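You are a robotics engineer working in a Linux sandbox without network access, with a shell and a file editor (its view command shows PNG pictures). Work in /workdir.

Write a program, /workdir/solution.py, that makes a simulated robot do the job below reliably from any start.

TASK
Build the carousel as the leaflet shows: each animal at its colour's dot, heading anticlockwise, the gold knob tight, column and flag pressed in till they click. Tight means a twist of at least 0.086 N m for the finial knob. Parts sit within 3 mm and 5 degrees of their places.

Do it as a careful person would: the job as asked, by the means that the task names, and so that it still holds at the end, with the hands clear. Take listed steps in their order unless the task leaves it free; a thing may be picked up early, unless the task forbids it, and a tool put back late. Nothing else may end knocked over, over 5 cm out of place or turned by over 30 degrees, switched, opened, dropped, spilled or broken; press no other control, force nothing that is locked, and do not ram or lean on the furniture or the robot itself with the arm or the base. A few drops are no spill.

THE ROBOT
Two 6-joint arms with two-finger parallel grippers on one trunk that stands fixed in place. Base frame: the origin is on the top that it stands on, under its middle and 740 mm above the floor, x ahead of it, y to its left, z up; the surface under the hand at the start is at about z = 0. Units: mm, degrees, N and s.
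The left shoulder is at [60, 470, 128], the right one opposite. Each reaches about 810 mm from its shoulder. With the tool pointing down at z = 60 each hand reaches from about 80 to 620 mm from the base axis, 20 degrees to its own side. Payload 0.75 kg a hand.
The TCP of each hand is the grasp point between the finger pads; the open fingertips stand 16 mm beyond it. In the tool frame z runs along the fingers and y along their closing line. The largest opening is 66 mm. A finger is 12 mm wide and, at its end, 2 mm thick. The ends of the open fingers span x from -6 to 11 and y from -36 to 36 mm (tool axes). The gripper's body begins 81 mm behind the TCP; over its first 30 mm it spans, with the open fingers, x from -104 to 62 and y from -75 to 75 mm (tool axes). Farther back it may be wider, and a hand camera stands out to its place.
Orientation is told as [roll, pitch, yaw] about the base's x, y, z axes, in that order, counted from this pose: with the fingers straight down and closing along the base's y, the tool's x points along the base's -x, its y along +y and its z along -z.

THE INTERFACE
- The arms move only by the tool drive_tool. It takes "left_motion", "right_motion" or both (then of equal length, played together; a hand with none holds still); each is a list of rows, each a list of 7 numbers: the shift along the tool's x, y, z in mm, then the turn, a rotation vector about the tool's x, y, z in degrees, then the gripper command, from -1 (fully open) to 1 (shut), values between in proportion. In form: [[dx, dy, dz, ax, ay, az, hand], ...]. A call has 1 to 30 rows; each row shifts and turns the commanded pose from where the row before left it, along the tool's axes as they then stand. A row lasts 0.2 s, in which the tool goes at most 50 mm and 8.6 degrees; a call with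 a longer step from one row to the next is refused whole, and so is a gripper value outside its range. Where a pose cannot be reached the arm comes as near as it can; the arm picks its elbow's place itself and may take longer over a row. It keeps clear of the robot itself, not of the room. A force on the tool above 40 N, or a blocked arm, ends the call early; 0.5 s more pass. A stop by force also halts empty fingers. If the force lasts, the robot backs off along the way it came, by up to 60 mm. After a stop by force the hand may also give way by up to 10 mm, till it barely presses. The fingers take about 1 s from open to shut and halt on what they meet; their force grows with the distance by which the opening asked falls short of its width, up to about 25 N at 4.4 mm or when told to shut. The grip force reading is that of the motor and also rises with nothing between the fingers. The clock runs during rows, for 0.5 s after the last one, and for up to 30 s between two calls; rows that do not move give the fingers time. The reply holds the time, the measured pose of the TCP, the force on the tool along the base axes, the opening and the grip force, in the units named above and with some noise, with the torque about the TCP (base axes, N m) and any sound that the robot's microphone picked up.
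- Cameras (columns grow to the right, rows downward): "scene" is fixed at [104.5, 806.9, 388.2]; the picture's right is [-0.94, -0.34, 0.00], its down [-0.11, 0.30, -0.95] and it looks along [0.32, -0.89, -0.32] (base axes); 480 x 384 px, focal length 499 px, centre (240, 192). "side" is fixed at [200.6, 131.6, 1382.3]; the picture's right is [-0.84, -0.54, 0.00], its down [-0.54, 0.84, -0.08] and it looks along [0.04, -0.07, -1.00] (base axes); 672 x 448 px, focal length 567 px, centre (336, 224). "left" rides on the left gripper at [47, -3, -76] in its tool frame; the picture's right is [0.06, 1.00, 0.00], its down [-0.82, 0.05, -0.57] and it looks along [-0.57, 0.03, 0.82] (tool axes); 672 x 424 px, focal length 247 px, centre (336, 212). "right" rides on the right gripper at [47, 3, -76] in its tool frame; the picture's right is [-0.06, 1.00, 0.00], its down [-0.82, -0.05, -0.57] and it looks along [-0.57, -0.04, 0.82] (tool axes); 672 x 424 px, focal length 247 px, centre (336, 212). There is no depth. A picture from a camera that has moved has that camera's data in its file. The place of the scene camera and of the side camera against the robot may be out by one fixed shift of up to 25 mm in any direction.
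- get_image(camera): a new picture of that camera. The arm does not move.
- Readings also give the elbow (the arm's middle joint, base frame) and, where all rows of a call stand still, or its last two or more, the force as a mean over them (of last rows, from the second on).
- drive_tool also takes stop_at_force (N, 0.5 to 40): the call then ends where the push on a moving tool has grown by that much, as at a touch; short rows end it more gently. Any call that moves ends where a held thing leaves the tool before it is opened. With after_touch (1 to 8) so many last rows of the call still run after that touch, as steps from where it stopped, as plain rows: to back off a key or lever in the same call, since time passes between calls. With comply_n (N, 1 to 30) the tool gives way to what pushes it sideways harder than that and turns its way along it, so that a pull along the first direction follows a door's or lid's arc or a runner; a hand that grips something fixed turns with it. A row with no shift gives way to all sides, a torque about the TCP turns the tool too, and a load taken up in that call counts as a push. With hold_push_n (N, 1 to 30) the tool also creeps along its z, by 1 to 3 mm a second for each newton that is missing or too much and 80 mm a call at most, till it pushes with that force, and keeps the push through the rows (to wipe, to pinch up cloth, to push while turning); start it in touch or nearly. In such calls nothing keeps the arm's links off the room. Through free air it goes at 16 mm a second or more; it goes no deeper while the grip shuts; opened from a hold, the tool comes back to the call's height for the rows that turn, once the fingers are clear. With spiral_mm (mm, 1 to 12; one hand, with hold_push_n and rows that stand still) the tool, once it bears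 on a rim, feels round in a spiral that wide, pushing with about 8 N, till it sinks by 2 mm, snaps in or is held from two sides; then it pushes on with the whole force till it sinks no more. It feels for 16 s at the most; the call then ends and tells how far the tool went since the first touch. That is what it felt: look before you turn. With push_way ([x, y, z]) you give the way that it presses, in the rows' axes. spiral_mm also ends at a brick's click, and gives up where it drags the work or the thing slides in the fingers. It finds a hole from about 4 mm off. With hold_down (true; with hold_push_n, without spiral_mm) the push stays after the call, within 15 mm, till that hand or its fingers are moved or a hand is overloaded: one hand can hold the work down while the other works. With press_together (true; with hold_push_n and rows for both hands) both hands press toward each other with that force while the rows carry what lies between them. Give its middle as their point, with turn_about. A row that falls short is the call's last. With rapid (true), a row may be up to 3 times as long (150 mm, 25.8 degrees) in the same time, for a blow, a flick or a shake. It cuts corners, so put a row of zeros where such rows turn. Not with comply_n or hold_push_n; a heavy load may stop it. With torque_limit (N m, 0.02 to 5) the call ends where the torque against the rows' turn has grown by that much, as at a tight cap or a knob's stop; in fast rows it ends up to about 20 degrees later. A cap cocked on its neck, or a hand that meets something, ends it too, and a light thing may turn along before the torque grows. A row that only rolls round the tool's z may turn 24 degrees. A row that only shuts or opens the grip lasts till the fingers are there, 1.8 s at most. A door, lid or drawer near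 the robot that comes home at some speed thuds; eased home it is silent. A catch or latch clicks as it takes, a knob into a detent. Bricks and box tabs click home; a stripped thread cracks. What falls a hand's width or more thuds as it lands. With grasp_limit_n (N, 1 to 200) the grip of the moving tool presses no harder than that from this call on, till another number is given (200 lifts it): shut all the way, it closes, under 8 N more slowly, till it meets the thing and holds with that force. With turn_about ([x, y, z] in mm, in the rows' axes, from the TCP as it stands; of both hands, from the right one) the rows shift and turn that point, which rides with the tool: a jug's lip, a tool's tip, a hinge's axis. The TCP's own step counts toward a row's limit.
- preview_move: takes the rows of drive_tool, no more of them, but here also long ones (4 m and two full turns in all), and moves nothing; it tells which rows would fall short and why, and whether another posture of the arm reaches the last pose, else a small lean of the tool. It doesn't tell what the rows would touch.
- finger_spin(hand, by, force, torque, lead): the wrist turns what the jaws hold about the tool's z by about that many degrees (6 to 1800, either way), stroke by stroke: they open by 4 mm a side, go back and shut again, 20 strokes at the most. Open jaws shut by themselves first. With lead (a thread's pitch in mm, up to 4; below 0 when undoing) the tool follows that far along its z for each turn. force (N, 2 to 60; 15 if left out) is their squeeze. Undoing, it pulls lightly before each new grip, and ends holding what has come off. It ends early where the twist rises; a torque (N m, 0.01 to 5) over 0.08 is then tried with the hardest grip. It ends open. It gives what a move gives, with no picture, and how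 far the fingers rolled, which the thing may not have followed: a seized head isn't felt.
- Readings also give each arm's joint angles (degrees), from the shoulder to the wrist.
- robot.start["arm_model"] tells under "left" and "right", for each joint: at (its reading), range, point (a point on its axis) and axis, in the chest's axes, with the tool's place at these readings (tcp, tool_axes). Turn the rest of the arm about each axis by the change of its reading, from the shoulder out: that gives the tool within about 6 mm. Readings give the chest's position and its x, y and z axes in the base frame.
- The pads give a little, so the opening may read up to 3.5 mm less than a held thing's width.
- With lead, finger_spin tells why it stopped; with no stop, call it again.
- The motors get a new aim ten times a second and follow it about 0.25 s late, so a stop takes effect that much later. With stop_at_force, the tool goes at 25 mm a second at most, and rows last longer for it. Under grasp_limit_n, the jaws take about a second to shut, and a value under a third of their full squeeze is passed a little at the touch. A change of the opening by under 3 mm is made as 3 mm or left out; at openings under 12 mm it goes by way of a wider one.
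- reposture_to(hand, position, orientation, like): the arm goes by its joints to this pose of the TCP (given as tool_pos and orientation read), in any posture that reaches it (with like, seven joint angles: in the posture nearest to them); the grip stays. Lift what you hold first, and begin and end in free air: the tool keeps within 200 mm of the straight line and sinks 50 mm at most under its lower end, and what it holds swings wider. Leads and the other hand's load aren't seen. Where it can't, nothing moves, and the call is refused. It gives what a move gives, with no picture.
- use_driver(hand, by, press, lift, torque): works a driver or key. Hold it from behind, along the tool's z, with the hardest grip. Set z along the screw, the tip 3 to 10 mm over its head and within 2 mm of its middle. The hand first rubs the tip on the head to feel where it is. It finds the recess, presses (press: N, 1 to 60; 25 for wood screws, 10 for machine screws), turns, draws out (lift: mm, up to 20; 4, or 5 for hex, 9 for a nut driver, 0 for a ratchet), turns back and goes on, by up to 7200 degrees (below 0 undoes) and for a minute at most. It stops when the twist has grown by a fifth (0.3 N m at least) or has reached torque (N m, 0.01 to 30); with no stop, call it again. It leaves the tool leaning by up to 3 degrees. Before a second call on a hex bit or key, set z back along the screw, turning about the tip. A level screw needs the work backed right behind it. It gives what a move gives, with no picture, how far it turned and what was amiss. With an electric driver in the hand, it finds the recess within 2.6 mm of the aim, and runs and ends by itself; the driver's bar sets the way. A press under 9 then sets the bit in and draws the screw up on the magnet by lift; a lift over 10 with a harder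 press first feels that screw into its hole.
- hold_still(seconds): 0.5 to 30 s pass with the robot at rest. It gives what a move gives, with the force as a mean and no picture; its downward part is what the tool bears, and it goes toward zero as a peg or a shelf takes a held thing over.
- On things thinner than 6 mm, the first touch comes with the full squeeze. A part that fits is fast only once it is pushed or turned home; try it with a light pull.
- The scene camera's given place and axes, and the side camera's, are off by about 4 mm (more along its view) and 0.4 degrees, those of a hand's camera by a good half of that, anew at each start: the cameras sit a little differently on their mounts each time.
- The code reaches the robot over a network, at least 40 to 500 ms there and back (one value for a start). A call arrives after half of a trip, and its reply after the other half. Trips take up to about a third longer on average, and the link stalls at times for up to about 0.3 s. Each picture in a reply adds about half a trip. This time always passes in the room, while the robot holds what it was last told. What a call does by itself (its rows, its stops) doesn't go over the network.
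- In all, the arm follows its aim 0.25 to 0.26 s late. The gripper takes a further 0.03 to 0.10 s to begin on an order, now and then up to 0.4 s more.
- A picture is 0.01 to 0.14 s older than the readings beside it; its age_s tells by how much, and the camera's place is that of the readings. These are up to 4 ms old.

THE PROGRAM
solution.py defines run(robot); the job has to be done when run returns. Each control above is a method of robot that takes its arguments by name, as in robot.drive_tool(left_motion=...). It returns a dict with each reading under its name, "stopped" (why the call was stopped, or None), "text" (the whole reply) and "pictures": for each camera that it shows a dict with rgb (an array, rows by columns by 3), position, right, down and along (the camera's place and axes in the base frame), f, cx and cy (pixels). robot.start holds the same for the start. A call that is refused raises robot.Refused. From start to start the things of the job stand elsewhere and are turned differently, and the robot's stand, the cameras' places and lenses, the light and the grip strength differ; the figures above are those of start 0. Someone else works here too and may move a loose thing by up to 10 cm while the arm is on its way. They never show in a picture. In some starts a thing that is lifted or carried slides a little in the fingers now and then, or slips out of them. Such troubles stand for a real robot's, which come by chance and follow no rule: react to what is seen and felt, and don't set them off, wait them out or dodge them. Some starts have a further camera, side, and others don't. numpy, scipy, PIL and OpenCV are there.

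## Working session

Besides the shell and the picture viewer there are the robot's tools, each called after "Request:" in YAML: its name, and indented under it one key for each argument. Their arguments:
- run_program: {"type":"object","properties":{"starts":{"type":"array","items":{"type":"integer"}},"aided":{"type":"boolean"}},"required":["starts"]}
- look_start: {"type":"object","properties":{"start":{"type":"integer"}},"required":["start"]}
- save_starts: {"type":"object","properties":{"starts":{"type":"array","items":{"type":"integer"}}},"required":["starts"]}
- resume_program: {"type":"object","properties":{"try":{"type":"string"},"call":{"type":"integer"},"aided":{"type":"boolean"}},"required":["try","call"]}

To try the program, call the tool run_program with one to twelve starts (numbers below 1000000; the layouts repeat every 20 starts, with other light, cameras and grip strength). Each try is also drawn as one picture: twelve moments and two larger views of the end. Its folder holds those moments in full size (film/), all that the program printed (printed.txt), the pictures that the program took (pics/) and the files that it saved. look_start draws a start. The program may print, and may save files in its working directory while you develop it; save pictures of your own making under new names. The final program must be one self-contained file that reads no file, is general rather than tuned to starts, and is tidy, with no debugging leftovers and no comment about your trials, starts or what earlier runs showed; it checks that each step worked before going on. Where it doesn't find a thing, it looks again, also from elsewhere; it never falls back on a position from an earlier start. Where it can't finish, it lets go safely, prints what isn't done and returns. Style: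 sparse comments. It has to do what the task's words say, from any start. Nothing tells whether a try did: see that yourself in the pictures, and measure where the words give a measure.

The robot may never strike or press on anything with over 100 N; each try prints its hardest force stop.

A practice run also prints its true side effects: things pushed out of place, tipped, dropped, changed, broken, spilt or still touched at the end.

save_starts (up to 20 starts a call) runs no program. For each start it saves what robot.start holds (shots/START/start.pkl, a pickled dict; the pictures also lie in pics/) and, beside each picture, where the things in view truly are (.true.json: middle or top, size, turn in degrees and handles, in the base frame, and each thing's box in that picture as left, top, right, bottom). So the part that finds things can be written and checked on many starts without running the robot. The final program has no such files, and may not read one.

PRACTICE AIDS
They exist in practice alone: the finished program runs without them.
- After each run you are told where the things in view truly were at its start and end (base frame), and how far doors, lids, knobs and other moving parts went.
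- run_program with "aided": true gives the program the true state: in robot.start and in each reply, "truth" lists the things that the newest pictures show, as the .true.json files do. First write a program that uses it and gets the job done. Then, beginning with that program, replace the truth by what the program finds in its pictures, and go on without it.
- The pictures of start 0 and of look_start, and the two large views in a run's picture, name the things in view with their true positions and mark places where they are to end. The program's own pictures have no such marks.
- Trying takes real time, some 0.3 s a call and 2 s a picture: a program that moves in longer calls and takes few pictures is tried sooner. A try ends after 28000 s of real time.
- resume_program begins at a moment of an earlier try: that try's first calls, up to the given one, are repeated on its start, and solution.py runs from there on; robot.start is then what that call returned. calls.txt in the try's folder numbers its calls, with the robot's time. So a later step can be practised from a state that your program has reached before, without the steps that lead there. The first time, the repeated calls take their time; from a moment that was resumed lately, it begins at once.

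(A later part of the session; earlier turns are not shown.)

```bash
cd /workdir/dev && cat task.py
```

```text
from plan import *


# ---------------------------------------------------------------- finding the parts

SWEEP = ((10, 55, 0, 0), (45, 55, 0, 0), (-25, 60, -60, -50), (25, 70, -80, 40), (-5, 45, 20, -90), (55, 50, -30, 60))


def lose(part):
    part.found, part.missed, part.built, part.views = False, True, False, 0


def sweep(rig, hand, parts, centre, fallen=False):
    """Looks at a region from one side after another till each of these parts has shown twice."""
    park(rig.other(hand))
    for turn, down, x, y in SWEEP:
        unsure = [part for part in parts if not part.found or part.views < 2]
        if not unsure:
            break
        target = centre + [x, y * hand.side, 0]
        if all(part.found for part in unsure):
            target = np.mean([part.T[:3, 3] for part in unsure], 0)
        if not overlook(hand, target, turn, down, 300, 20):
            continue
        view = rig.view(hand)
        see(rig, view, rig.plinth)
        for part in rig.parts:
            seen = see(rig, view, part) if part.found and not part.built else None
            part.views += bool(seen)
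            if seen is False and part.views < 2 and part in parts:
                lose(part)
        for part in parts:
            if not part.found:
                seek(rig, view, part, centre, fallen)
    return all(part.found and part.views > 1 for part in parts)


def seek(rig, view, part, centre, fallen):
    rests = [part.kind.standing()] + [part.kind.lying()] * (fallen and bool(part.kind.falls))
    regions = [(way, centre * [1, 1, 0] + 2 * UP, 180) for way in rests]
    if fallen and part.T[2, 3] > 12:
        regions += [(rests[0], part.T[:3, 3], 20)]
    if fallen and norm(rig.plinth.T[:2, 3] - centre[:2]) < 240:
        regions += [(way, rig.plinth.T[:3, 3] + DECK * UP, 75) for way in rests]
    if spot(rig, view, part, regions, FALLEN if fallen else MOVED):
        away = np.r_[unit((part.middle - view.node.T[:3, 3]) * [1, 1, fallen]), 0, 0, 0]
        rig.belief.loosen(part, np.outer(away, away) * 7 ** 2)
        part.play, part.views = LYING if fallen else STANDING, 1


def find_carousel(rig):
    """Goes by the plinth, or by the canopy once that hides it."""
    plinth, flat = rig.plinth, spread([40, 40, 0.3], [0.1, 0.1, 20])
    mark = rig.canopy if rig.canopy.built else plinth
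    known, above_table = plinth.T, UP * mark.T[2, 3]
    for y, hand in itertools.product((0, 120, -120), [hand for hand in rig.hands if not hand.held]):
        centre = known[:3, 3] + [0, y, 0] + above_table
        park(rig.other(hand))
        if not overlook(hand, centre, 0, 65 - 20 * (mark is not plinth), 320):
            continue
        view = rig.view(hand)
        if spot(rig, view, mark, [(mark.kind.standing(), centre, 170)], flat, 0.55):
            if mark is plinth:
                rig.votes = np.zeros(4)
                orient(rig, view, plinth)
            else:
                T, seat = mark.T, min(mark.seats, key=lambda seat: abs(yaw_of(inv(mark.T) @ known @ seat)))
                plinth.put(T @ inv(seat), STANDING)
                mark.put(T, SEATED, plinth)
            plinth.play = spread([2.5, 2.5, 0.05], [0.03, 0.03, 2])
            return
    raise Trouble('the plinth is not in sight')


def calibrate(rig, hand):
    """Views of the plinth from all round tell the arm's errors."""
    park(rig.other(hand))
    for turn, down, far in ((0, 65, 290), (45, 50, 280), (-40, 50, 280), (10, 35, 300), (-15, 80, 270)):
        if overlook(hand, rig.plinth.middle, turn, down, far):
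            view = rig.view(hand)
            if see(rig, view, rig.plinth):
                orient(rig, view, rig.plinth)
            else:
                find_carousel(rig)


def survey(rig):
    find_carousel(rig)
    for hand in rig.hands:
        calibrate(rig, hand)
        sweep(rig, hand, [part for part in rig.parts if part.side == hand.side], np.array([300, 270 * hand.side, 0]))
    for hand, y in itertools.product(rig.hands, (130, 380, 270)):
        missing = [part for part in rig.parts if part.views < 2]
        if missing:
            sweep(rig, hand, missing, np.array([280, y * hand.side, 0]))
    if not all(part.found for part in rig.parts):
        raise Trouble('not all parts are in sight')
    clouds = np.vstack([apply(part.T, part.kind.cloud) for part in rig.parts])
    rig.stock, rig.back = clouds[:, :2], max(400, clouds[:, 0].max(), rig.plinth.T[0, 3] + 90) + 15
    rig.floor = TRAY_FLOOR


def recover(rig, part):
    """Finds a part that isn't where it was, and checks on its neighbours."""
    last = part.middle * [1, 1, 0]
    near = [p for p in rig.parts if p is part or not p.built and norm(p.middle[:2] - last[:2]) < 200]
    for p in near:
        p.views = min(p.views, 1)
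    places = sorted(itertools.product((150, 340), (-420, -210, 0, 210, 420), [0]), key=lambda p: norm(p - last))
    for centre in [last, last] + places:
        centre = np.clip(centre, [150, -450, 0], [400, 450, 0])
        hand = min(rig.hands, key=lambda hand: norm(hand.chain.shoulder - centre))
        sweep(rig, hand, near, centre, True)
        near = [part]
        if part.found and part.views > 1:
            return
    raise Trouble(f'the {part.name} is not in sight')


# ---------------------------------------------------------------- taking and leaving

def fetch(rig, hand, part, grip):
    planned, far, wide = part.T, standoff(part.kind, grip), grip.width + TAKING

    def grasp():
        return (part.T if part.kind.period else turned_like(part.T, planned)) @ grip.T

    park(rig.other(hand))
    if not hand.travel(behind(grasp(), far), wide):
        raise Trouble(f'no way to the {part.name}')
    for back in (far, 20):
        hand.line(behind(grasp(), back), step=8)
        if see(rig, rig.view(hand), part) is False:
            lose(part)
        if not part.found or apart(grasp(), planned @ grip.T, 25, 25) > 1:
            hand.line(behind(hand.T, far + 15 - back))
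            raise Trouble(f'the {part.name} is not where it was')
    T = grasp()
    hand.settle(behind(T, 12), within=0.8, tries=3)
    hand.line(T, step=5)
    hand.settle(T, within=0.8, height=0.8, tries=2)
    say('   miss', hand.miss(T))
    hand.shut()
    say('   opening', hand.opening)
    if not -5 < hand.opening - grip.width < 3:
        hand.open(wide)
        hand.line(behind(hand.T, far), free=False)
        lose(part)
        raise Trouble(f'the {part.name} is not between the fingers')
    part.pieces, part.squared, part.marks = part.kind.pieces, False, 0
    part.put(hand.T @ inv(grip.T), GRIPPED, hand.frame, UP * 8)
    hand.held, hand.grip = part, grip
    hand.slack.forget(0.3)
    hand.line(above(hand.T, LIFT), step=6)
    see(rig, rig.view(hand), part)


def lower(hand, part, goal, height, mouth, step=1.2, point=0.0):
    """Lowers a part in straight steps, steering a point of its axis, to a height over the goal; False if blocked."""
    out = unit((goal[:3, 3] - hand.chain.shoulder) * [1, 1, 0])
    across, calm, pushed, pauses, last = np.cross(UP, out), 2.0, 0.0, 5, None
    while True:
        z, miss = part.T[2, 3], apply(goal, UP * point) - apply(part.T, UP * point)
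        over, sideways, down = z - goal[2, 3] - mouth, miss @ across, step
        say('   . %5.1f r%5.1f t%5.1f F %.1f' % (over, miss @ out, sideways, hand.force[2]))
        if over + mouth < height + 0.4:
            return True
        if over > 1.5:
            calm = np.clip(hand.force[2], calm, 6)
        if hand.force[2] > calm + 3 or pushed > (16 if over > 1.5 else 8):
            return False
        if 0.5 < over < 3 and norm(miss[:2]) > 0.8 and pauses:
            down, pauses = 0.3, pauses - 1
        steer = (out * np.clip(0.3 * miss @ out, -0.45, 0.45)
                 + across * np.clip(0.6 * sideways + 0.5 * (sideways - (last or sideways)), -1.2, 1.2))
        if not hand.drive([pose(steer - UP * down) @ hand.command]):
            return False
        sunk, last = z - part.T[2, 3], sideways
        pushed = 0 if sunk > 0.6 * step else pushed + down - sunk


def release(hand, part):
    hand.line(hand.T, free=False)
    hand.held = None
    part.put(part.T, LYING)
    hand.open(hand.grip.width + LEAVING)
    hand.slack.forget(0.3)
    hand.line(behind(hand.T, standoff(part.kind, hand.grip)), step=6, free=False)


def set_down(rig, hand, part, goal):
    park(rig.other(hand))
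    if not hand.travel(above(goal, 25) @ inv(part.local)):
        raise Trouble(f'no way to set the {part.name} down')
    rig.belief.loosen(part, 0.3 * part.play)
    watch(rig, part, [hand], [])
    goal = goal if part.kind.period else turned_like(goal, part.T)
    hand.line(above(goal, 9) @ inv(part.local), step=4)
    lower(hand, part, goal, -5, 2, step=1.5)
    release(hand, part)
    part.views = 2
    if see(rig, rig.view(hand), part) is False:
        lose(part)


# ---------------------------------------------------------------- mounting

PITCH, STROKE = 2.0, 270.0
ON_THREAD = spread([0.3, 0.3, 1.2], 0.7)


def vantage(rig, hand, part, goal):
    """Takes the other hand to where its camera tells most about the held part's foot over its goal."""
    other, kind, rng, space = rig.other(hand), part.kind, rig.rng, Space(rig.other(hand))
    seated, foot = goal @ inv(part.local), part.T[:3, 3]
    skin = box_points(hand_boxes(hand.opening + LEAVING), 25)
    stations = [seated, behind(seated, standoff(kind, hand.grip))]
    stations += [seated @ pose(R=rz(turn)) for turn in range(0, 360, 20) if kind is KNOB]
    space.add_partner([apply(T, skin) for T in stations] + [apply(part.T, kind.cloud)])
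    known = np.linalg.inv(rig.belief.doubt(part, rig.plinth) + spread(0.3, 0.3))
    target, options = foot - UP * 0.3 * (foot[2] - DECK), []
    for way in rng.uniform([-80, 12, 110, -15, -130], [80, 55, 250, 20, 130], (2500, 5)):
        T = aim(other, target, bearing(other, target) + way[0], *way[1:])
        if other.room(T) > 4 and space.gap(T, WIDEST) > 14:
            view, blur = Prospect(rig.lens[other.name], T @ other.camera.local), 0
            for thing, least in ((part, spread(30, 30)), (part.landmarks[-1], spread(3, 1))):
                others = rig.screens(thing, other) + [(other.boxes(WIDEST), T)]
                blur = blur + np.linalg.inv(foresee(view, thing, others, foot) + np.linalg.inv(least))
            left = np.diag(np.linalg.inv(known + np.linalg.inv(blur))) @ [1, 1, 0.3, 400, 400, 200]
            options.append((left * (1 + abs(way[4]) / 600), T))
            options[-1] += (way,)  # dbg
            if len(options) == 70:
                break
    for option in sorted(options, key=lambda option: option[0])[:6]:
        if other.travel(option[1], WIDEST, 12):
            say('   vantage', len(options), np.round(option[2]), '%.2f' % np.sqrt(option[0]))
            return True
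    return False


def watch(rig, part, hands, landmarks):
    """Brings the estimates of the carousel and the part up to date; tells whether the part showed."""
    steady, seen = [], []
    for hand in hands:
        view = rig.view(hand)
        base = [see(rig, view, rig.plinth)]
        steady += base + [see(rig, view, mark, *[rig.plinth] * (not base[0])) for mark in landmarks[1:]]
        seen.append(see(rig, view, part))
    if hand.held is part and not any(seen) and not see_slid(rig, view, part):
        raise Trouble(f'the {part.name} does not show in the hand')
    if landmarks and not any(steady):
        rig.plinth.found = False
        raise Trouble('the carousel is not where it was')
    return any(seen)


def aimed(rig, part, seat):
    """The seat in the base frame; where any turn will do, with the part's present one."""
    goal = rig.plinth.T @ seat
    return turned_like(goal, part.T) if part.spins else goal


def misfit(rig, part, seat):
    """How far the part's foot is beside and over its seat, and by how many degrees it is askew."""
    d = between(aimed(rig, part, seat), part.T)
    say('   misfit', d[:3], np.degrees(d[3:]))
    return norm(d[:2]), d[2], np.degrees(norm(d[3:]))


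def square_up(rig, hand, column, hands):
    """Finds how the column's peg is turned, from views of it at a few turns."""
    start, space = hand.T, Space(hand)
    axis = pose(column.T[:3, 3])
    for turn in (0, -18, 18):
        T = axis @ pose(R=rz(turn)) @ inv(axis) @ start
        if turn == 0 or hand.room(T) > 2 and space.gap(T, hand.opening) > 2 and hand.line(T):
            view = rig.view(hands[0])
            see(rig, view, rig.plinth)
            see(rig, view, column)
            nominal = turned_like(column.T, hand.T @ inv(hand.grip.T))
            column.marks = column.marks + peg_marks(rig, view, column, nominal)
            say('   peg', turn, PEG_TURNS[column.marks.argmax()], np.round(column.marks[::3], 1))
    column.local = inv(hand.T) @ nominal @ pose(R=rz(PEG_TURNS[column.marks.argmax()]))
    column.pieces, column.squared = [SQUARE_PEG] + COLUMN.pieces[1:], True
    rig.belief.loosen(column, np.pad(np.outer(column.local[:3, 2], column.local[:3, 2]), (3, 0)) * np.radians(2) ** 2)


def align(rig, hand, part, seat, hands):
    """Brings the part upright over the mouth of its seat, coming from above."""
    depth, rise = part.kind.depth, part.kind.rise
    for shares in ((0.6, 0.35), (0.8, 0.4), (0.8, 0.4)):
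        for share in shares:
            hand.line(above(aimed(rig, part, seat), depth + share * rise) @ inv(part.local), step=4)
            watch(rig, part, hands, part.landmarks)
            beside, _, askew = misfit(rig, part, seat)
            if askew > 15 or beside > 20:
                raise Trouble(f'the {part.name} is not held as it seemed')
        if askew < 1.3 and beside < 3:
            return
    if askew > 2.5:
        raise Trouble(f'the {part.name} cannot be held upright')


def enter(rig, hand, part, seat, hands):
    """Tries the mouth lightly, at the likeliest spot and then round it, till the foot goes in."""
    kind = part.kind
    for shift in [(0, 0), (0, 0)] + list(polar(0.9, rig.rng.uniform(0, 360) + np.array([0, 120, 240]))):
        align(rig, hand, part, seat, hands)
        goal = pose([*shift, 0]) @ aimed(rig, part, seat)
        checkpoint(rig, 'hover ' + part.name)
        if lower(hand, part, goal, kind.depth - part.bite, kind.depth):
            return goal
        say('   BLOCKED')
        withdraw(rig, hand, part, seat)
    raise Trouble(f'the {part.name} does not go in')


def withdraw(rig, hand, part, seat):
    rise = (rig.plinth.T @ seat)[2, 3] + part.kind.depth + part.kind.rise - part.T[2, 3]
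    hand.line(above(hand.T, max(rise, 0)), step=4, free=False)
    rig.belief.loosen(part, 0.3 * part.play)
    rig.belief.loosen(rig.plinth, 0.1 * rig.plinth.play)


def press(rig, hand, part, goal, force, point):
    """Pushes straight down, making up for the joints' give, till that force is read or a click is heard."""
    chain, clicks, lowest = hand.chain, rig.clicks, goal[2, 3] - 8
    J = hand.jacobian(apply(hand.tool.read @ part.local, UP * point))
    command, free = chain.joints(hand.command), np.array([0.4, 0.4, 0, 0.006, 0.006, 0.006])
    for _ in range(int(force / 2) + 4):
        if rig.clicks > clicks or hand.force[2] > force or norm(hand.force) > 36 or part.T[2, 3] < lowest:
            break
        drift = between(part.T @ pose(UP * point), goal @ pose(UP * point)) * [1, 1, 0, 1, 1, 1]
        say('   p %5.1f' % (part.T[2, 3] - goal[2, 3]), drift[:2], np.degrees(drift[3:]), hand.force)
        steer = np.clip(0.6 * (drift - np.clip(drift, -free, free)), -3 * free, 3 * free)
        command = command + np.linalg.solve(J, steer) - 2.5 * J[2] / JOINT_STIFFNESS
        if not hand.drive([chain.tool(command)]):
            break
    say('   P %5.1f' % (part.T[2, 3] - goal[2, 3]), hand.force)


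def regrip(rig, hand, knob, seat, hands):
    """Lets go of the knob, rolls the wrist back and takes it again by its middle."""
    hand.line(hand.T, free=False)
    hand.held = None
    knob.put(pose(UP * (knob.T[2, 3] - seat[2, 3])) @ aimed(rig, knob, seat), ON_THREAD, rig.plinth)
    hand.open(hand.grip.width + LEAVING + 4)
    hand.roll(-STROKE / 2 - np.degrees(hand.q[5]), 8)
    rig.belief.loosen(rig.plinth, 0.3 * rig.plinth.play)
    watch(rig, knob, hands, knob.landmarks)
    T = pose(knob.T[:3, 3] - apply(hand.T, inv(hand.grip.T)[:3, 3])) @ hand.T
    say('   regrip', hand.miss(T), 'knob over %.1f tilt %.1f' % (knob.T[2, 3] - seat[2, 3], 180 - tilt_of(hand.T)))
    hand.settle(T, within=0.9, height=1.2, tries=3)
    hand.shut(12)
    say('   opening', hand.opening, hand.miss(T))
    knob.put(knob.T, GRIPPED, hand.frame, UP * 8)
    hand.held = knob


def screw(rig, hand, knob, seat, hands):
    for stroke in range(12):
        start = hand.q[5]
        hand.roll(10, 5, PITCH, grasp_limit_n=12)
        free = hand.twist
        done = hand.roll(STROKE / 2 - np.degrees(hand.q[5]), 5, PITCH, torque_limit=0.1)
        say('   stroke', done, 'rolled %.0f' % np.degrees(hand.q[5] - start), 'twist %.2f %.2f' % (free, hand.twist), hand.force)
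        truth(rig, 'knob'); truth(rig, 'plinth')  # dbg
        if not done:
            for _ in range(14):
                hand.roll(1, 1, rest=2)
                say('   nudge %.1f twist %.2f' % (np.degrees(hand.q[5] - start), hand.twist), hand.force)
                truth(rig, 'knob'); truth(rig, 'plinth')  # dbg
            return
        regrip(rig, hand, knob, seat, hands)
    raise Trouble('the knob does not get tight')


def mount(rig, hand, part, goal):
    kind, seat = part.kind, inv(rig.plinth.T) @ goal
    park(rig.other(hand))
    if not hand.travel(above(goal, kind.depth + kind.rise) @ inv(part.local)):
        raise Trouble(f'no way to the place of the {part.name}')
    rig.belief.loosen(part, 0.3 * part.play)
    watch(rig, part, [hand], [])
    hands = [rig.other(hand), hand] if vantage(rig, hand, part, rig.plinth.T @ seat) else [hand]
    if kind is COLUMN and not part.squared:
        return square_up(rig, hand, part, hands)
    clicks, point = rig.clicks, inv(part.local)[2, 3] - 8
    try:
        goal = enter(rig, hand, part, seat, hands)
        lower(hand, part, goal, 0.5, kind.depth, 2.2, point)
        checkpoint(rig, 'in ' + part.name)
        if kind is KNOB:
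            screw(rig, hand, part, seat, hands)
        elif rig.clicks == clicks:
            press(rig, hand, part, goal, 34 if part.clicks else 6, point)
            hand.line(hand.T, free=False)
        if part.clicks and rig.clicks == clicks:
            raise Trouble(f'the {part.name} does not click')
        rig.belief.loosen(part, part.play)
        rig.belief.loosen(rig.plinth, 0.2 * rig.plinth.play)
        if kind is not KNOB and not part.clicks:
            watch(rig, part, hands, part.landmarks)
            beside, over, askew = misfit(rig, part, seat)
            if beside > 3 or over > 3 or askew > 6:
                raise Trouble(f'the {part.name} does not go home')
    except Trouble:
        if hand.held:
            part.squared = False
            withdraw(rig, hand, part, seat)
        raise
    release(hand, part)
    part.put(aimed(rig, part, seat), SEATED * (0.1 if part.clicks else 1), rig.plinth)
    part.built, part.seat = True, seat
    if not (watch(rig, part, hands, part.landmarks) and is_seated(rig, part)) and not part.clicks:
        part.put(part.T, LYING)
        lose(part)
        raise Trouble(f'the {part.name} does not sit in its place')


def is_seated(rig, part):
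    beside, over, askew = misfit(rig, part, part.seat)
    return np.hypot(beside, over) < 2.8 and askew < 4.5


# ---------------------------------------------------------------- the job

class Part(Thing):
    """It goes to any turn of its seat on the plinth that looks the same; bite is the depth that tells it has entered."""

    def __init__(self, rig, name, kind, side, seat, landmarks=(), period=None, clicks=False, bite=4.5):
        super().__init__(rig.belief, name, kind)
        period = kind.period if period is None else period
        self.side, self.clicks, self.bite, self.spins = side, clicks, bite, not period
        self.seats = [seat @ pose(R=rz(yaw)) for yaw in range(0, 360, period or 15)]
        self.landmarks, self.views = [rig.plinth, *landmarks], 0
        self.seat = self.squared = self.marks = None
        rig.things.append(self)
        rig.parts.append(self)


def lay_out(rig):
    """The parts in the leaflet's order."""
    rig.plinth = Thing(rig.belief, 'plinth', PLINTH)
    rig.plinth.local, rig.plinth.built = pose([290, 20, 0]), True
    rig.things.append(rig.plinth)
    shoulder = DECK - PEG + SHOULDER
    column = Part(rig, 'column', COLUMN, -1, pose(UP * (DECK - PEG)), period=90, clicks=True)
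    for k, (name, kind) in enumerate(ANIMALS.items()):
        Part(rig, name, kind, 1, pose([*polar(55, 90 * k), DECK - kind.depth], rz(90 * k + 90)))
    for k in range(4):
        Part(rig, 'pole', POLE, 1, pose([*polar(75, 90 * k + 45), DECK - POLE.depth]))
    canopy = rig.canopy = Part(rig, 'canopy', CANOPY, -1, pose(UP * shoulder), [column])
    knob = Part(rig, 'knob', KNOB, -1, pose(UP * (shoulder + HUB_TOP)), [column, canopy], bite=2.5)
    Part(rig, 'flag', FLAG, -1, pose(UP * (shoulder + HUB_TOP + KNOB_TOP - FLAG.depth)), [canopy, knob],
         period=0, clicks=True, bite=3.5)


def in_order(rig):
    """Within a step of the leaflet, the place farthest from the left arm comes first."""
    def near(part):
        return -norm((rig.plinth.T @ part.seats[0])[:3, 3] - rig.left.chain.shoulder)

    parts = rig.parts
    return parts[:1] + sorted(parts[1:5], key=near) + sorted(parts[5:9], key=near) + parts[9:]


def advance(rig, part):
    """Does the next thing that the part needs."""
    if not rig.plinth.found:
        return find_carousel(rig)
    if not part.found:
        return recover(rig, part)
    held = any(hand.held is part for hand in rig.hands)
    seats = [rig.plinth.T @ seat for seat in part.seats]
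    if part.kind is COLUMN and not (held and part.squared):
        seats = [seats[0] @ pose(R=rz(yaw)) for yaw in range(0, 360, 15)]
    hand, grip, goal, final = Planner(rig, part).next_move(None if held else part.T, seats)
    say('plan', part.name, hand.name, 'held' if held else 'fetch', final, goal[:3, 3], 'lean %.0f' % (180 - tilt_of(goal @ grip.T)), 't=%.0f' % rig.time)
    if not held:
        fetch(rig, hand, part, grip)
    elif final:
        mount(rig, hand, part, goal)
    else:
        set_down(rig, hand, part, goal)


def build(rig, parts):
    for part in parts:
        troubles = 0
        for _ in range(30):
            if part.built or troubles > 7:
                break
            try:
                advance(rig, part)
            except Trouble as trouble:
                say('TROUBLE', trouble)
                troubles += 1
        if not part.built:
            return
        checkpoint(rig, 'done ' + part.name)
```

```bash
cd /workdir/dev && cat devlog.py build.py x9.py xm.py mock.py brief.sh ins.py tru.py
```

```text
from task import *
import pickle,time
np.set_printoptions(suppress=True,linewidth=170,precision=2)
LOG=[]; CALLS=[]; OUT=open('out.txt','w',buffering=1)
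def say(*a): print(*a,file=OUT)
KINDS=[PLINTH,COLUMN,POLE,CANOPY,KNOB,FLAG,*ANIMALS.values()]
class Saver(pickle.Pickler):
    def persistent_id(s,o):
        if o is s.robot: return 'robot'
        if isinstance(o,Kind): return 'k%d'%KINDS.index(o)
        if isinstance(o,Grip): return ('g',o.T,o.width,o.cost,o.final)
        if isinstance(o,(Cone,Plate)):
            for i,k in enumerate(KINDS):
                for j,p in enumerate(k.pieces+k.holder):
                    if p is o: return ('p',i,j)
        if isinstance(o,View): return ('v',o.f,o.centre,o.corner)
        if isinstance(o,type) and o.__name__ in globals() and o.__module__==Rig.__module__: return ('c',o.__name__)
class Loader(pickle.Unpickler):
    def persistent_load(s,i):
        if isinstance(i,str): return s.robot if i=='robot' else KINDS[int(i[1:])]
        if i[0]=='c': return globals()[i[1]]
        if i[0]=='g': return Grip(*i[1:])
        if i[0]=='p': return (KINDS[i[1]].pieces+KINDS[i[1]].holder)[i[2]]
        v=View.__new__(View); v.f,v.centre,v.corner=i[1:]; return v
def checkpoint(rig,tag):
    say('== checkpoint',rig.n,tag,'t=%.0f'%rig.time,'real %.0f'%(time.time()-T0))
    with open('cp%d.pkl'%rig.n,'wb') as f: s=Saver(f); s.robot=rig.robot; s.dump(rig)
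def restore(robot,path):
    s=Loader(open(path,'rb')); s.robot=robot; return s.load()
T0=time.time()
import builtins; builtins.say,builtins.checkpoint=say,checkpoint
def finish():
    pickle.dump(LOG,open('log.pkl','wb')); pickle.dump(CALLS,open('calls.pkl','wb'))
_call=Rig.call
def call(self,control,**k):
    r=_call(self,control,**k)
    self.n=getattr(self,'n',0)+1
    if 'time' in r: self.time=r['time']; self.last={a:b for a,b in r.items() if a!='pictures'}
    if 'truth' in r: self.truth=r['truth']
    ex=[l for l in r['text'].split('\n') if not l.startswith(('left_','right_','chest','time','left joints','right joints','taken','stops so far'))]
    if ex: say('   #%d'%self.n,ex)
    if control=='get_image': LOG.append(dict(n=self.n,tag=getattr(self,'tag',''),rep=dict(r,pictures={a:dict(b,rgb=None) for a,b in r['pictures'].items()}),last=getattr(self,'last',None),fits=[]))
    return r
Rig.call=call
_drive=Hand.drive
def drive(self,*a,**k):
    r=_drive(self,*a,**k); l=self.rig.last
    CALLS.append((self.rig.n,self.name,self.chain.joints(self.command),self.q,self.force,np.array(l[self.name+'_wrist_torque']),r)); return r
Hand.drive=drive
_fit=Fit.__init__
def fit_init(self,*a,**k):
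    _fit(self,*a,**k); Fit.last=self; Fit.all.append(self)
Fit.__init__=fit_init; Fit.all=[]
def state(rig,view): LOG[-1].update(cam=view.node.T,tools={x.name:(x.T,x.opening) for x in rig.hands},things={t.name+(str(i) if t.name=='pole' else ''):t.T for i,t in enumerate(rig.things) if t.found})
_see=see
def see(rig,view,thing,*a,**k):
    T0=thing.T; Fit.all=[]; r=_see(rig,view,thing,*a,**k); f=([x for x in Fit.all if hasattr(x,'shock')] or Fit.all or [Fit.last])[0]; d=between(T0,thing.T); Fit.all=[]
    if r is False or r and (thing.kind is PLINTH or not thing.built or f.shock>20): say('     see #%d'%LOG[-1]['n'],[h.name for h in rig.hands if h.camera is view.node][0][0],thing.name,r,f.count,round(f.quality,2),d[:3],np.degrees(d[3:]),'chi %.0f'%getattr(f,'shock',-1))
    if hasattr(f,'good'): LOG[-1]['fits'].append((thing.name,view.project(apply(thing.T if r else f.T,f.edges.X)),f.good))
    state(rig,view)
    return r
_spot=spot
def spot(rig,view,thing,*a,**k):
    Fit.all=[]; t0=time.time(); r=_spot(rig,view,thing,*a,**k)
    say('     spot #%d'%LOG[-1]['n'],thing.name,r,thing.middle,'yaw %.0f tilt %.0f'%(yaw_of(thing.T),tilt_of(thing.T)),[(f.count,round(float(f.quality),2)) for f in Fit.all],'%.1fs'%(time.time()-t0))
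    if Fit.all:
        f=max(Fit.all,key=lambda f:f.quality*f.count/(f.count+8))
        if hasattr(f,'good'): LOG[-1]['fits'].append((thing.name,view.project(apply(thing.T if r else f.T,f.edges.X)),f.good))
    Fit.all=[]; state(rig,view); return r
_orient=orient
def orient(rig,view,p):
    _orient(rig,view,p); say('     votes',rig.votes,round(yaw_of(p.T),1))
LAY={0: [298, 32, 169], 1: [322, 47, -22], 2: [363, 27, -28], 3: [346, 40, 75], 4: [290, 69, 105], 5: [253, 78, -15], 6: [294, 52, 73], 7: [315, 77, -168], 8: [353, 15, 86], 9: [340, 36, 36], 10: [248, -52, -15], 11: [200, 91, -99], 12: [318, 13, 178], 13: [319, -36, -175], 14: [349, 41, 152], 15: [271, 34, 20], 16: [322, 4, -164], 17: [352, -12, 29], 18: [323, 30, -17], 19: [275, 33, -79]}
def layout_of(robot):
    p=[t for t in robot.start['truth'] if 'plinth' in t['name']][0]['centre']
    return min(LAY,key=lambda n:np.hypot(LAY[n][0]-p[0],LAY[n][1]-p[1]))

def truth(rig,name):
    for t in getattr(rig,'truth',[]):
        if name in t['name']: say('   TRUE',name,t['centre'],'yaw',t['yaw'],'tilt',t['tilt'])
"python3 build.py [dev files...] : joins the modules into ../solution.py"
import sys,re
def body(f):
    s=open(f).read()
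    return re.sub(r'^from (geom|kin|kit|world|motion|sight|plan|task|devlog) import \*\n+','',s,flags=re.M).strip('\n')
open('../solution.py','w').write('\n\n\n'.join(body(f+'.py') for f in sys.argv[1:])+'\n')
from devlog import *
_sq=square_up
def square_up(rig,hand,column,hands):
    _sq(rig,hand,column,hands); say('   squared yaw',wrap(yaw_of(column.T),90)); truth(rig,'column')
def run(robot):
    try: work(robot)
    except Exception:
        import traceback; say('CRASH',traceback.format_exc()); print('CRASH')
    finally: finish()
def work(robot):
    n=layout_of(robot)
    rig=Rig(robot); lay_out(rig); survey(rig); checkpoint(rig,'survey'); P=in_order(rig)
    parts=P[:5] if n in(2,11) else P[:1]+P[9:]
    build(rig,parts)
from devlog import *
def run(robot):
    rig=Rig(robot); lay_out(rig); survey(rig); checkpoint(rig,'survey'); build(rig,in_order(rig))
"python3 mock.py layout[,layout] [seed] [drop rate] : runs ../solution.py on a fake robot with mocked picture fits"
import sys,os,pickle,json,glob,time,traceback,numpy as np
os.makedirs('/tmp/mock',exist_ok=True)
SRC=open(os.environ.get('SOL','/workdir/solution.py')).read()
def go(layout,seed,rate):
    d='/tmp/mock/%d_%d'%(layout,seed); os.makedirs(d,exist_ok=True); os.chdir(d)
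    import types; M=types.ModuleType('sol'); sys.modules['sol']=M; G=M.__dict__
    exec(compile(SRC,'solution.py','exec'),G); globals().update({k:v for k,v in G.items() if k not in('go','time','__name__','os','sys')})
    rng=np.random.default_rng(seed+100*layout); note=lambda *a:(G['say'] if 'say' in G else print)('MOCK',*a)
    if 'checkpoint' in G: G['checkpoint']=lambda rig,tag:G['say']('== checkpoint',rig.n,tag,'t=%.0f'%rig.time); G['finish']=lambda:0
    tr={}
    for f in glob.glob('/workdir/shots/%d/pics/*.true.json'%layout):
        for t in json.load(open(f))['things']: tr[t['name']+('' if 'tray' not in t['name'] else str(t['centre'][1]>0))]=t
    P=lambda t:pose([*t['centre'][:2],0],rz(t['yaw']))
    L,R=P(tr['carousel parts trayTrue']),P(tr['carousel parts trayFalse'])
    class B:
        def __init__(s,name,kind,T): s.name,s.kind,s.T,s.seat=name,kind,T,None
    W=[B('plinth',PLINTH,P(tr['carousel plinth']))]+[B(n,ANIMALS[n],L@pose([*p,4])) for n,p in dict(elephant=(-53,-80),tiger=(53,-80),turtle=(-53,-15),tapir=(57,-15)).items()]
    W+=[B('pole',POLE,L@pose([x,70,4])) for x in(-84,-28,28,84)]+[B('canopy',CANOPY,R@pose([20,34,4],rz(10))),B('column',COLUMN,R@pose([-80,-82,4])),B('knob',KNOB,R@pose([0,-100,4])),B('flag',FLAG,R@pose([75,-90,4]))]
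    sh=DECK-PEG+SHOULDER
    def seats(b):
        k=b.kind
        if k is POLE: return [pose([*polar(75,90*i+45),22]) for i in range(4)]
        if b.name in ANIMALS: i=list(ANIMALS).index(b.name); return [pose([*polar(55,90*i),22],rz(90*i+90))]
        return [pose(UP*{'column':DECK-PEG,'canopy':sh,'knob':sh+HUB_TOP,'flag':sh+HUB_TOP+KNOB_TOP-FLAG.depth}[b.name])]
    class Robot:
        class Refused(Exception): pass
        def __init__(s):
            s.start=pickle.load(open('/workdir/shots/%d/start.pkl'%layout,'rb')); s.t=0; s.a={}; s.knocks={}; s.n=0; s.cpu=time.process_time()
            s.start['truth']=[tr['carousel plinth']]
            for h in('left','right'):
                T=tool_reading(s.start,h); c=Chain(s.start['arm_model'][h],np.array([0,0,128.]))
                s.a[h]=types.SimpleNamespace(T=T,cmd=T,c=c,q=c.joints(T),open=66.,held=None,F=np.zeros(3),M=inv(T)@picture_pose(s.start['pictures'][h]))
        def reply(s,text='time',stopped=None):
            s.t+=min(30,time.process_time()-s.cpu)+.8; s.cpu=time.process_time(); s.n+=1
            r=dict(time=s.t,text=text,stopped=stopped,pictures={})
            for h,a in s.a.items():
                r.update({h+'_tool_pos':list(a.T[:3,3]),h+'_orientation':list(Rotation.from_matrix(a.T[:3,:3]@DOWN_POSE).as_euler('xyz',degrees=True)),h+'_opening':a.open,h+'_contact_force':list(a.F),h+'_wrist_torque':[0,0,getattr(a,'tw',0)],h+'_joint angles':[0]*7})
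            return r
        def get_image(s,camera):
            a=s.a[camera]; C=a.T@a.M; r=s.reply()
            return dict(text='time',stopped=None,pictures={camera:dict(s.start['pictures'][camera],position=C[:3,3],right=C[:3,0],down=C[:3,1],along=C[:3,2])})
        def reposture_to(s,hand,**k): s.a[hand].cmd=s.a[hand].T; return s.reply()
        def hold_still(s,seconds): return s.reply()
        def finger_spin(s,hand,by,force,torque,lead):
            a=s.a[hand]; b=a.held or s.last; a.held=None; s.last=b; home=(W[0].T@seats(b)[0])[2,3]
            dz=min(b.T[2,3]-home,by/360*2); b.T=above(b.T,-dz); a.T=a.cmd=above(a.T,-dz); a.q=a.c.joints(a.T); a.open=38; s.t+=by/40
            b.tight=b.T[2,3]-home<.01
            return s.reply('the twist rose' if b.tight else 'no stop')
        def fall(s,b,at):
            for i in range(200):
                ways=b.kind.lying()+b.kind.standing()[:3]*b.kind.stands
                T=pose([*(at[:2]+rng.normal(size=2)*(20+i)),0])@ways[rng.integers(len(ways))]
                X=apply(T,b.kind.cloud)
                if 100<T[0,3]<420 and min(cKDTree(apply(o.T,o.kind.cloud)[:,:2]).query(X[:,:2])[0].min() for o in W if o is not b)>4 and norm(T[:2,3]-W[0].T[:2,3])>90: break
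            b.T=T; note('fell',b.name,T[:3,3],'tilt %.0f'%tilt_of(T))
        def drive_tool(s,left_motion=None,right_motion=None,**o):
            h='left' if left_motion else 'right'; a=s.a[h]; text=''; rows=left_motion or right_motion
            assert 0<len(rows)<=30
            for row in rows:
                assert norm(row[:3])<=50 and norm(row[3:6])<=8.6 and abs(row[6])<=1,row
                s.t+=.2; a.cmd=a.cmd@pose(row[:3],rot(np.radians(row[3:6]))); q=a.c.joints(a.cmd)
                if a.c.room(q)<-9 or q[2]==0: note('OUT OF REACH',h,np.degrees(q))
                band=np.radians([.12,.8,.42,.1,.25,.2]); q=np.clip(a.q,q-band,q+band); T=a.c.tool(q); a.F=np.zeros(3); b=a.held
                if b:
                    X=T@a.rel; low=-apply(X,b.kind.hull)[:,2].min(); S=min([W[0].T@x for x in seats(b)],key=lambda S:norm(S[:2,3]-X[:2,3]))
                    off=norm(S[:2,3]-X[:2,3]); yaw=abs(wrap(yaw_of(inv(S)@X),{'column':90,'flag':1}.get(b.name,b.kind.period or 1)))
                    if off<25 and X[2,3]>S[2,3]-15:
                        b.inside=X[2,3]<S[2,3]+b.kind.depth and(getattr(b,'inside',0) or off<1.1 and yaw<3)
                        low=S[2,3]-X[2,3]+(b.kind.depth if not b.inside else max(0,6-getattr(b,'turn',0)/180) if b.name=='knob' else 0)
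                        if b.name=='knob' and b.inside and row[5]>.4:
                            b.turn=getattr(b,'turn',0)+row[5]; low=max(low,0) if b.turn>1080 else S[2,3]-X[2,3]+6-b.turn/180; T=above(T,min(low,0))
                            a.tw=max(0,b.turn-1080)*.03+.03; b.tight=a.tw>.13
                            if a.tw>.03+o.get('torque_limit',9): a.cmd=a.T; return s.reply('twist; the commanded pose is now the measured one','twist')
                    if low>0: a.F[2]=2.3*low; T=above(T,low); q=a.c.joints(T)
                    if getattr(b,'inside',0) and off>.4: T=pose(np.r_[S[:2,3]-X[:2,3],0]*(1-.4/off))@T; q=a.c.joints(T)
                    if b.name in('column','flag') and getattr(b,'inside',0) and a.F[2]>15 and not getattr(b,'snap',0): b.snap=1; text+='heard: snap\n'
                    b.T=T@a.rel
                a.q,a.T=q,T
                if b and len(rows)>12 and T[2,3]>120 and rng.random()<rate/25:
                    a.held=None; a.open=0; a.cmd=a.T; s.fall(b,T[:3,3]); return s.reply('the held thing left the tool; the commanded pose is now the measured one','left')
                want=33*(1-row[6])
                if b and want>a.open+1:
                    a.held=None
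                    if getattr(b,'inside',0): b.T=turned_like(pose(b.T[:3,3]),b.T); b.seat=S
                    elif low<-6 or tilt_of(b.T)>8 and tilt_of(b.T)<80: note('LET GO',b.name,low,tilt_of(b.T)); s.fall(b,b.T[:3,3])
                if not a.held:
                    for c in W[:0:-1] if want<a.open-1 else ():
                        X=apply(inv(T)@c.T,c.kind.cloud); X=X[(abs(X[:,0])<8)&(X[:,2]<16)&(X[:,2]>-15)&(abs(X[:,1])<a.open/2+2)]
                        if len(X) and np.ptp(X[:,1])>want: a.held,a.rel,want=c,inv(T)@c.T,np.ptp(X[:,1])-1.5; c.seat=None; break
                    a.open=want
                for c in W:
                    if c is not a.held:
                        g=box_distance(hand_boxes(a.open),apply(inv(T)@c.T,c.kind.cloud)) if norm(c.T[:3,3]-T[:3,3])<330 else 9
                        if g<-.7 and (c.name,s.n) not in s.knocks: s.knocks[c.name,s.n]=g; note('KNOCK',h,c.name,round(g,1),'call',s.n)
            return s.reply(text.strip() or 'time')
    robot=Robot()
    def vinit(s,p,node):
        s.f,s.centre,s.corner,s.node,s.covered=p['f'],np.array([p['cx'],p['cy']])-.5,np.array([671,423]),node,None; s.true=picture_pose(p)
    View.__init__=vinit; View.cover=lambda s,b:0
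    def body(pieces): return [b for b in W if any(pieces[-1] is p for p in b.kind.pieces+b.kind.holder)]
    def finit(s,view,pieces,guess,doubt,others,rng):
        s.T,s.quality=guess,0.; e=Edges(view,pieces,guess,others); s.count=len(e); Fit.last=s
        if s.count<12: return
        fix=view.node.T@inv(view.true); opts=[]
        for b in body(pieces):
            T=fix@b.T; p=90 if b.kind is PLINTH or pieces[0] is SQUARE_PEG else b.kind.period
            for X in [T@pose(R=rz(y)) for y in range(0,360,p)] if p else [turned_like(T,guess)]:
                d=between(guess,X); opts.append((d@np.linalg.solve(doubt+spread(1.5,1.5),d),X))
        chi,T=min(opts,key=lambda o:o[0]); s.edges=e; s.good=np.ones(len(e),bool); s.quality=.2
        if chi>30: return
        J=view.slopes(apply(guess,e.X),e.n,guess[:3,3]); info=J.T@J/(.09*(2+s.count/40))
        s.T=s.seen=T; s.quality=.85; s.info=np.linalg.solve(np.eye(6)+info@Fit.FLOOR,info)
    Fit.__init__=finit
    def scan(view,pieces,rests,centre,reach,keep):
        out=[]
        for b in body(pieces):
            T=view.node.T@inv(view.true)@b.T
            if (abs(T[:2,3]-centre[:2])<reach).all() and view.shows(view.project(apply(T,b.kind.middle))) and any(abs(tilt_of(r)-tilt_of(T))<20 and abs(T[2,3]-centre[2]-r[2,3])<15 for r in rests): out.append(T)
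        return out
    def orient(rig,view,p): p.local=p.local@pose(R=rz(90*round(yaw_of(inv(p.T)@W[0].T)/90)))
    G.update(scan=scan,orient=orient,miscount=lambda *a:0,peg_marks=lambda rig,view,c,T:np.cos(np.radians(4*(PEG_TURNS-yaw_of(inv(T)@W[10].T)))))
    t0=time.time()
    try: G['run'](robot)
    except Exception: traceback.print_exc(limit=-3)
    out=open('out.txt').read().splitlines() if 'say' in G else []
    print('layout',layout,'seed',seed,'t=%.0f calls %d cpu %.0f'%(robot.t,robot.n,time.time()-t0),'seated',sum(b.seat is not None or getattr(b,'tight',0) for b in W),'knocks',len(robot.knocks),flush=True)
    for l in [l for l in out if l.startswith(('TROUBLE','MOCK','CRASH'))][:int(os.environ.get('N',8))]: print('    ',l[:150],flush=True)
for l in sys.argv[1].split(','): go(int(l),int(sys.argv[2]) if len(sys.argv)>2 else 0,float(sys.argv[3]) if len(sys.argv)>3 else 0)
sed -n '/checkpoint.*survey/,$p' /workdir/runs/$1/out.txt | grep -v "see #.* True\|^   \. \|^   p \|misfit\|checkpoint\|opening\|miss \|vantage\|votes" | sed "s/the force on the tool changed.*//; s/stopped in row//; s/the commanded pose is now the measured one/CMD=/" | cut -c1-${2:-170}
"ins.py RUN.. : one line per insertion attempt"
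import sys,re
for run in sys.argv[1:]:
    L=open('/workdir/runs/%s/out.txt'%run).read().splitlines()
    for i,l in enumerate(L):
        if l.startswith('== checkpoint') and 'hover' in l:
            mis=[x for x in L[max(0,i-3):i] if 'misfit' in x][-1][10:]
            j=i+1; S=[]
            while j<len(L) and not L[j].startswith(('==','   BLOCKED','TROUBLE')):
                m=re.match(r'   \. *(\S+) r *(\S+) t *(\S+) F (\S+)',L[j])
                if m: S.append(m.groups())
                j+=1
            res='BLOCKED' if j<len(L) and 'BLOCKED' in L[j] else 'in'
            if res=='in' and len(sys.argv)>2 and 0: continue
            k=[s for s in S if -3.5<float(s[0])<3]
            print(run,l.split()[2],l.split()[4],res,mis,' | '.join('%s %s,%s F%.0f'%(a,b,c,float(d)) for a,b,c,d in (k if res=='in' else S[-6:])[:7]))
"tru.py RUN.. : truth minus belief at each hover"
from off import *
import re
for run in sys.argv[1:]:
    L={l['n']:l for l in pickle.load(open('../runs/%s/log.pkl'%run,'rb'))}
    O=open('../runs/%s/out.txt'%run).read().splitlines()
    for i,o in enumerate(O):
        m=re.match(r'== checkpoint (\d+) hover (\w+)',o)
        if not m: continue
        n,name=int(m[1]),m[2]; j=i+1; last=''
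        while j<len(O) and not O[j].startswith(('==','   BLOCKED','TROUBLE')):
            if O[j].startswith('   . '): last=O[j][4:]
            j+=1
        res='BLOCKED' if j<len(O) and 'BLOCKED' in O[j] else 'in     '
        l=L[n]; t={x['name']:x for k in (n-1,n) if k in L for x in L[k]['rep'].get('truth',[])}
        if name=='pole': continue
        p=[x for k,x in t.items() if 'plinth' in k]; c=[x for k,x in t.items() if name in k]
        if not p or not c: continue
        p,c=p[0],c[0]; P,C=l['things']['plinth'],l['things'][name]
        print(run,n,name,res,'dyaw true %.0f bel %.1f'%(wrap(c['yaw']-p['yaw'],90),wrap(yaw_of(C)-yaw_of(P),90)),'tilt',c['tilt'],'d true',np.subtract(c['centre'],p['centre']),'bel',(apply(C,dict(ANIMALS,column=COLUMN,canopy=CANOPY,knob=KNOB,flag=FLAG)[name].middle)-P[:3,3]-[0,0,20]).round(1),last if 'B' in res else '')
```

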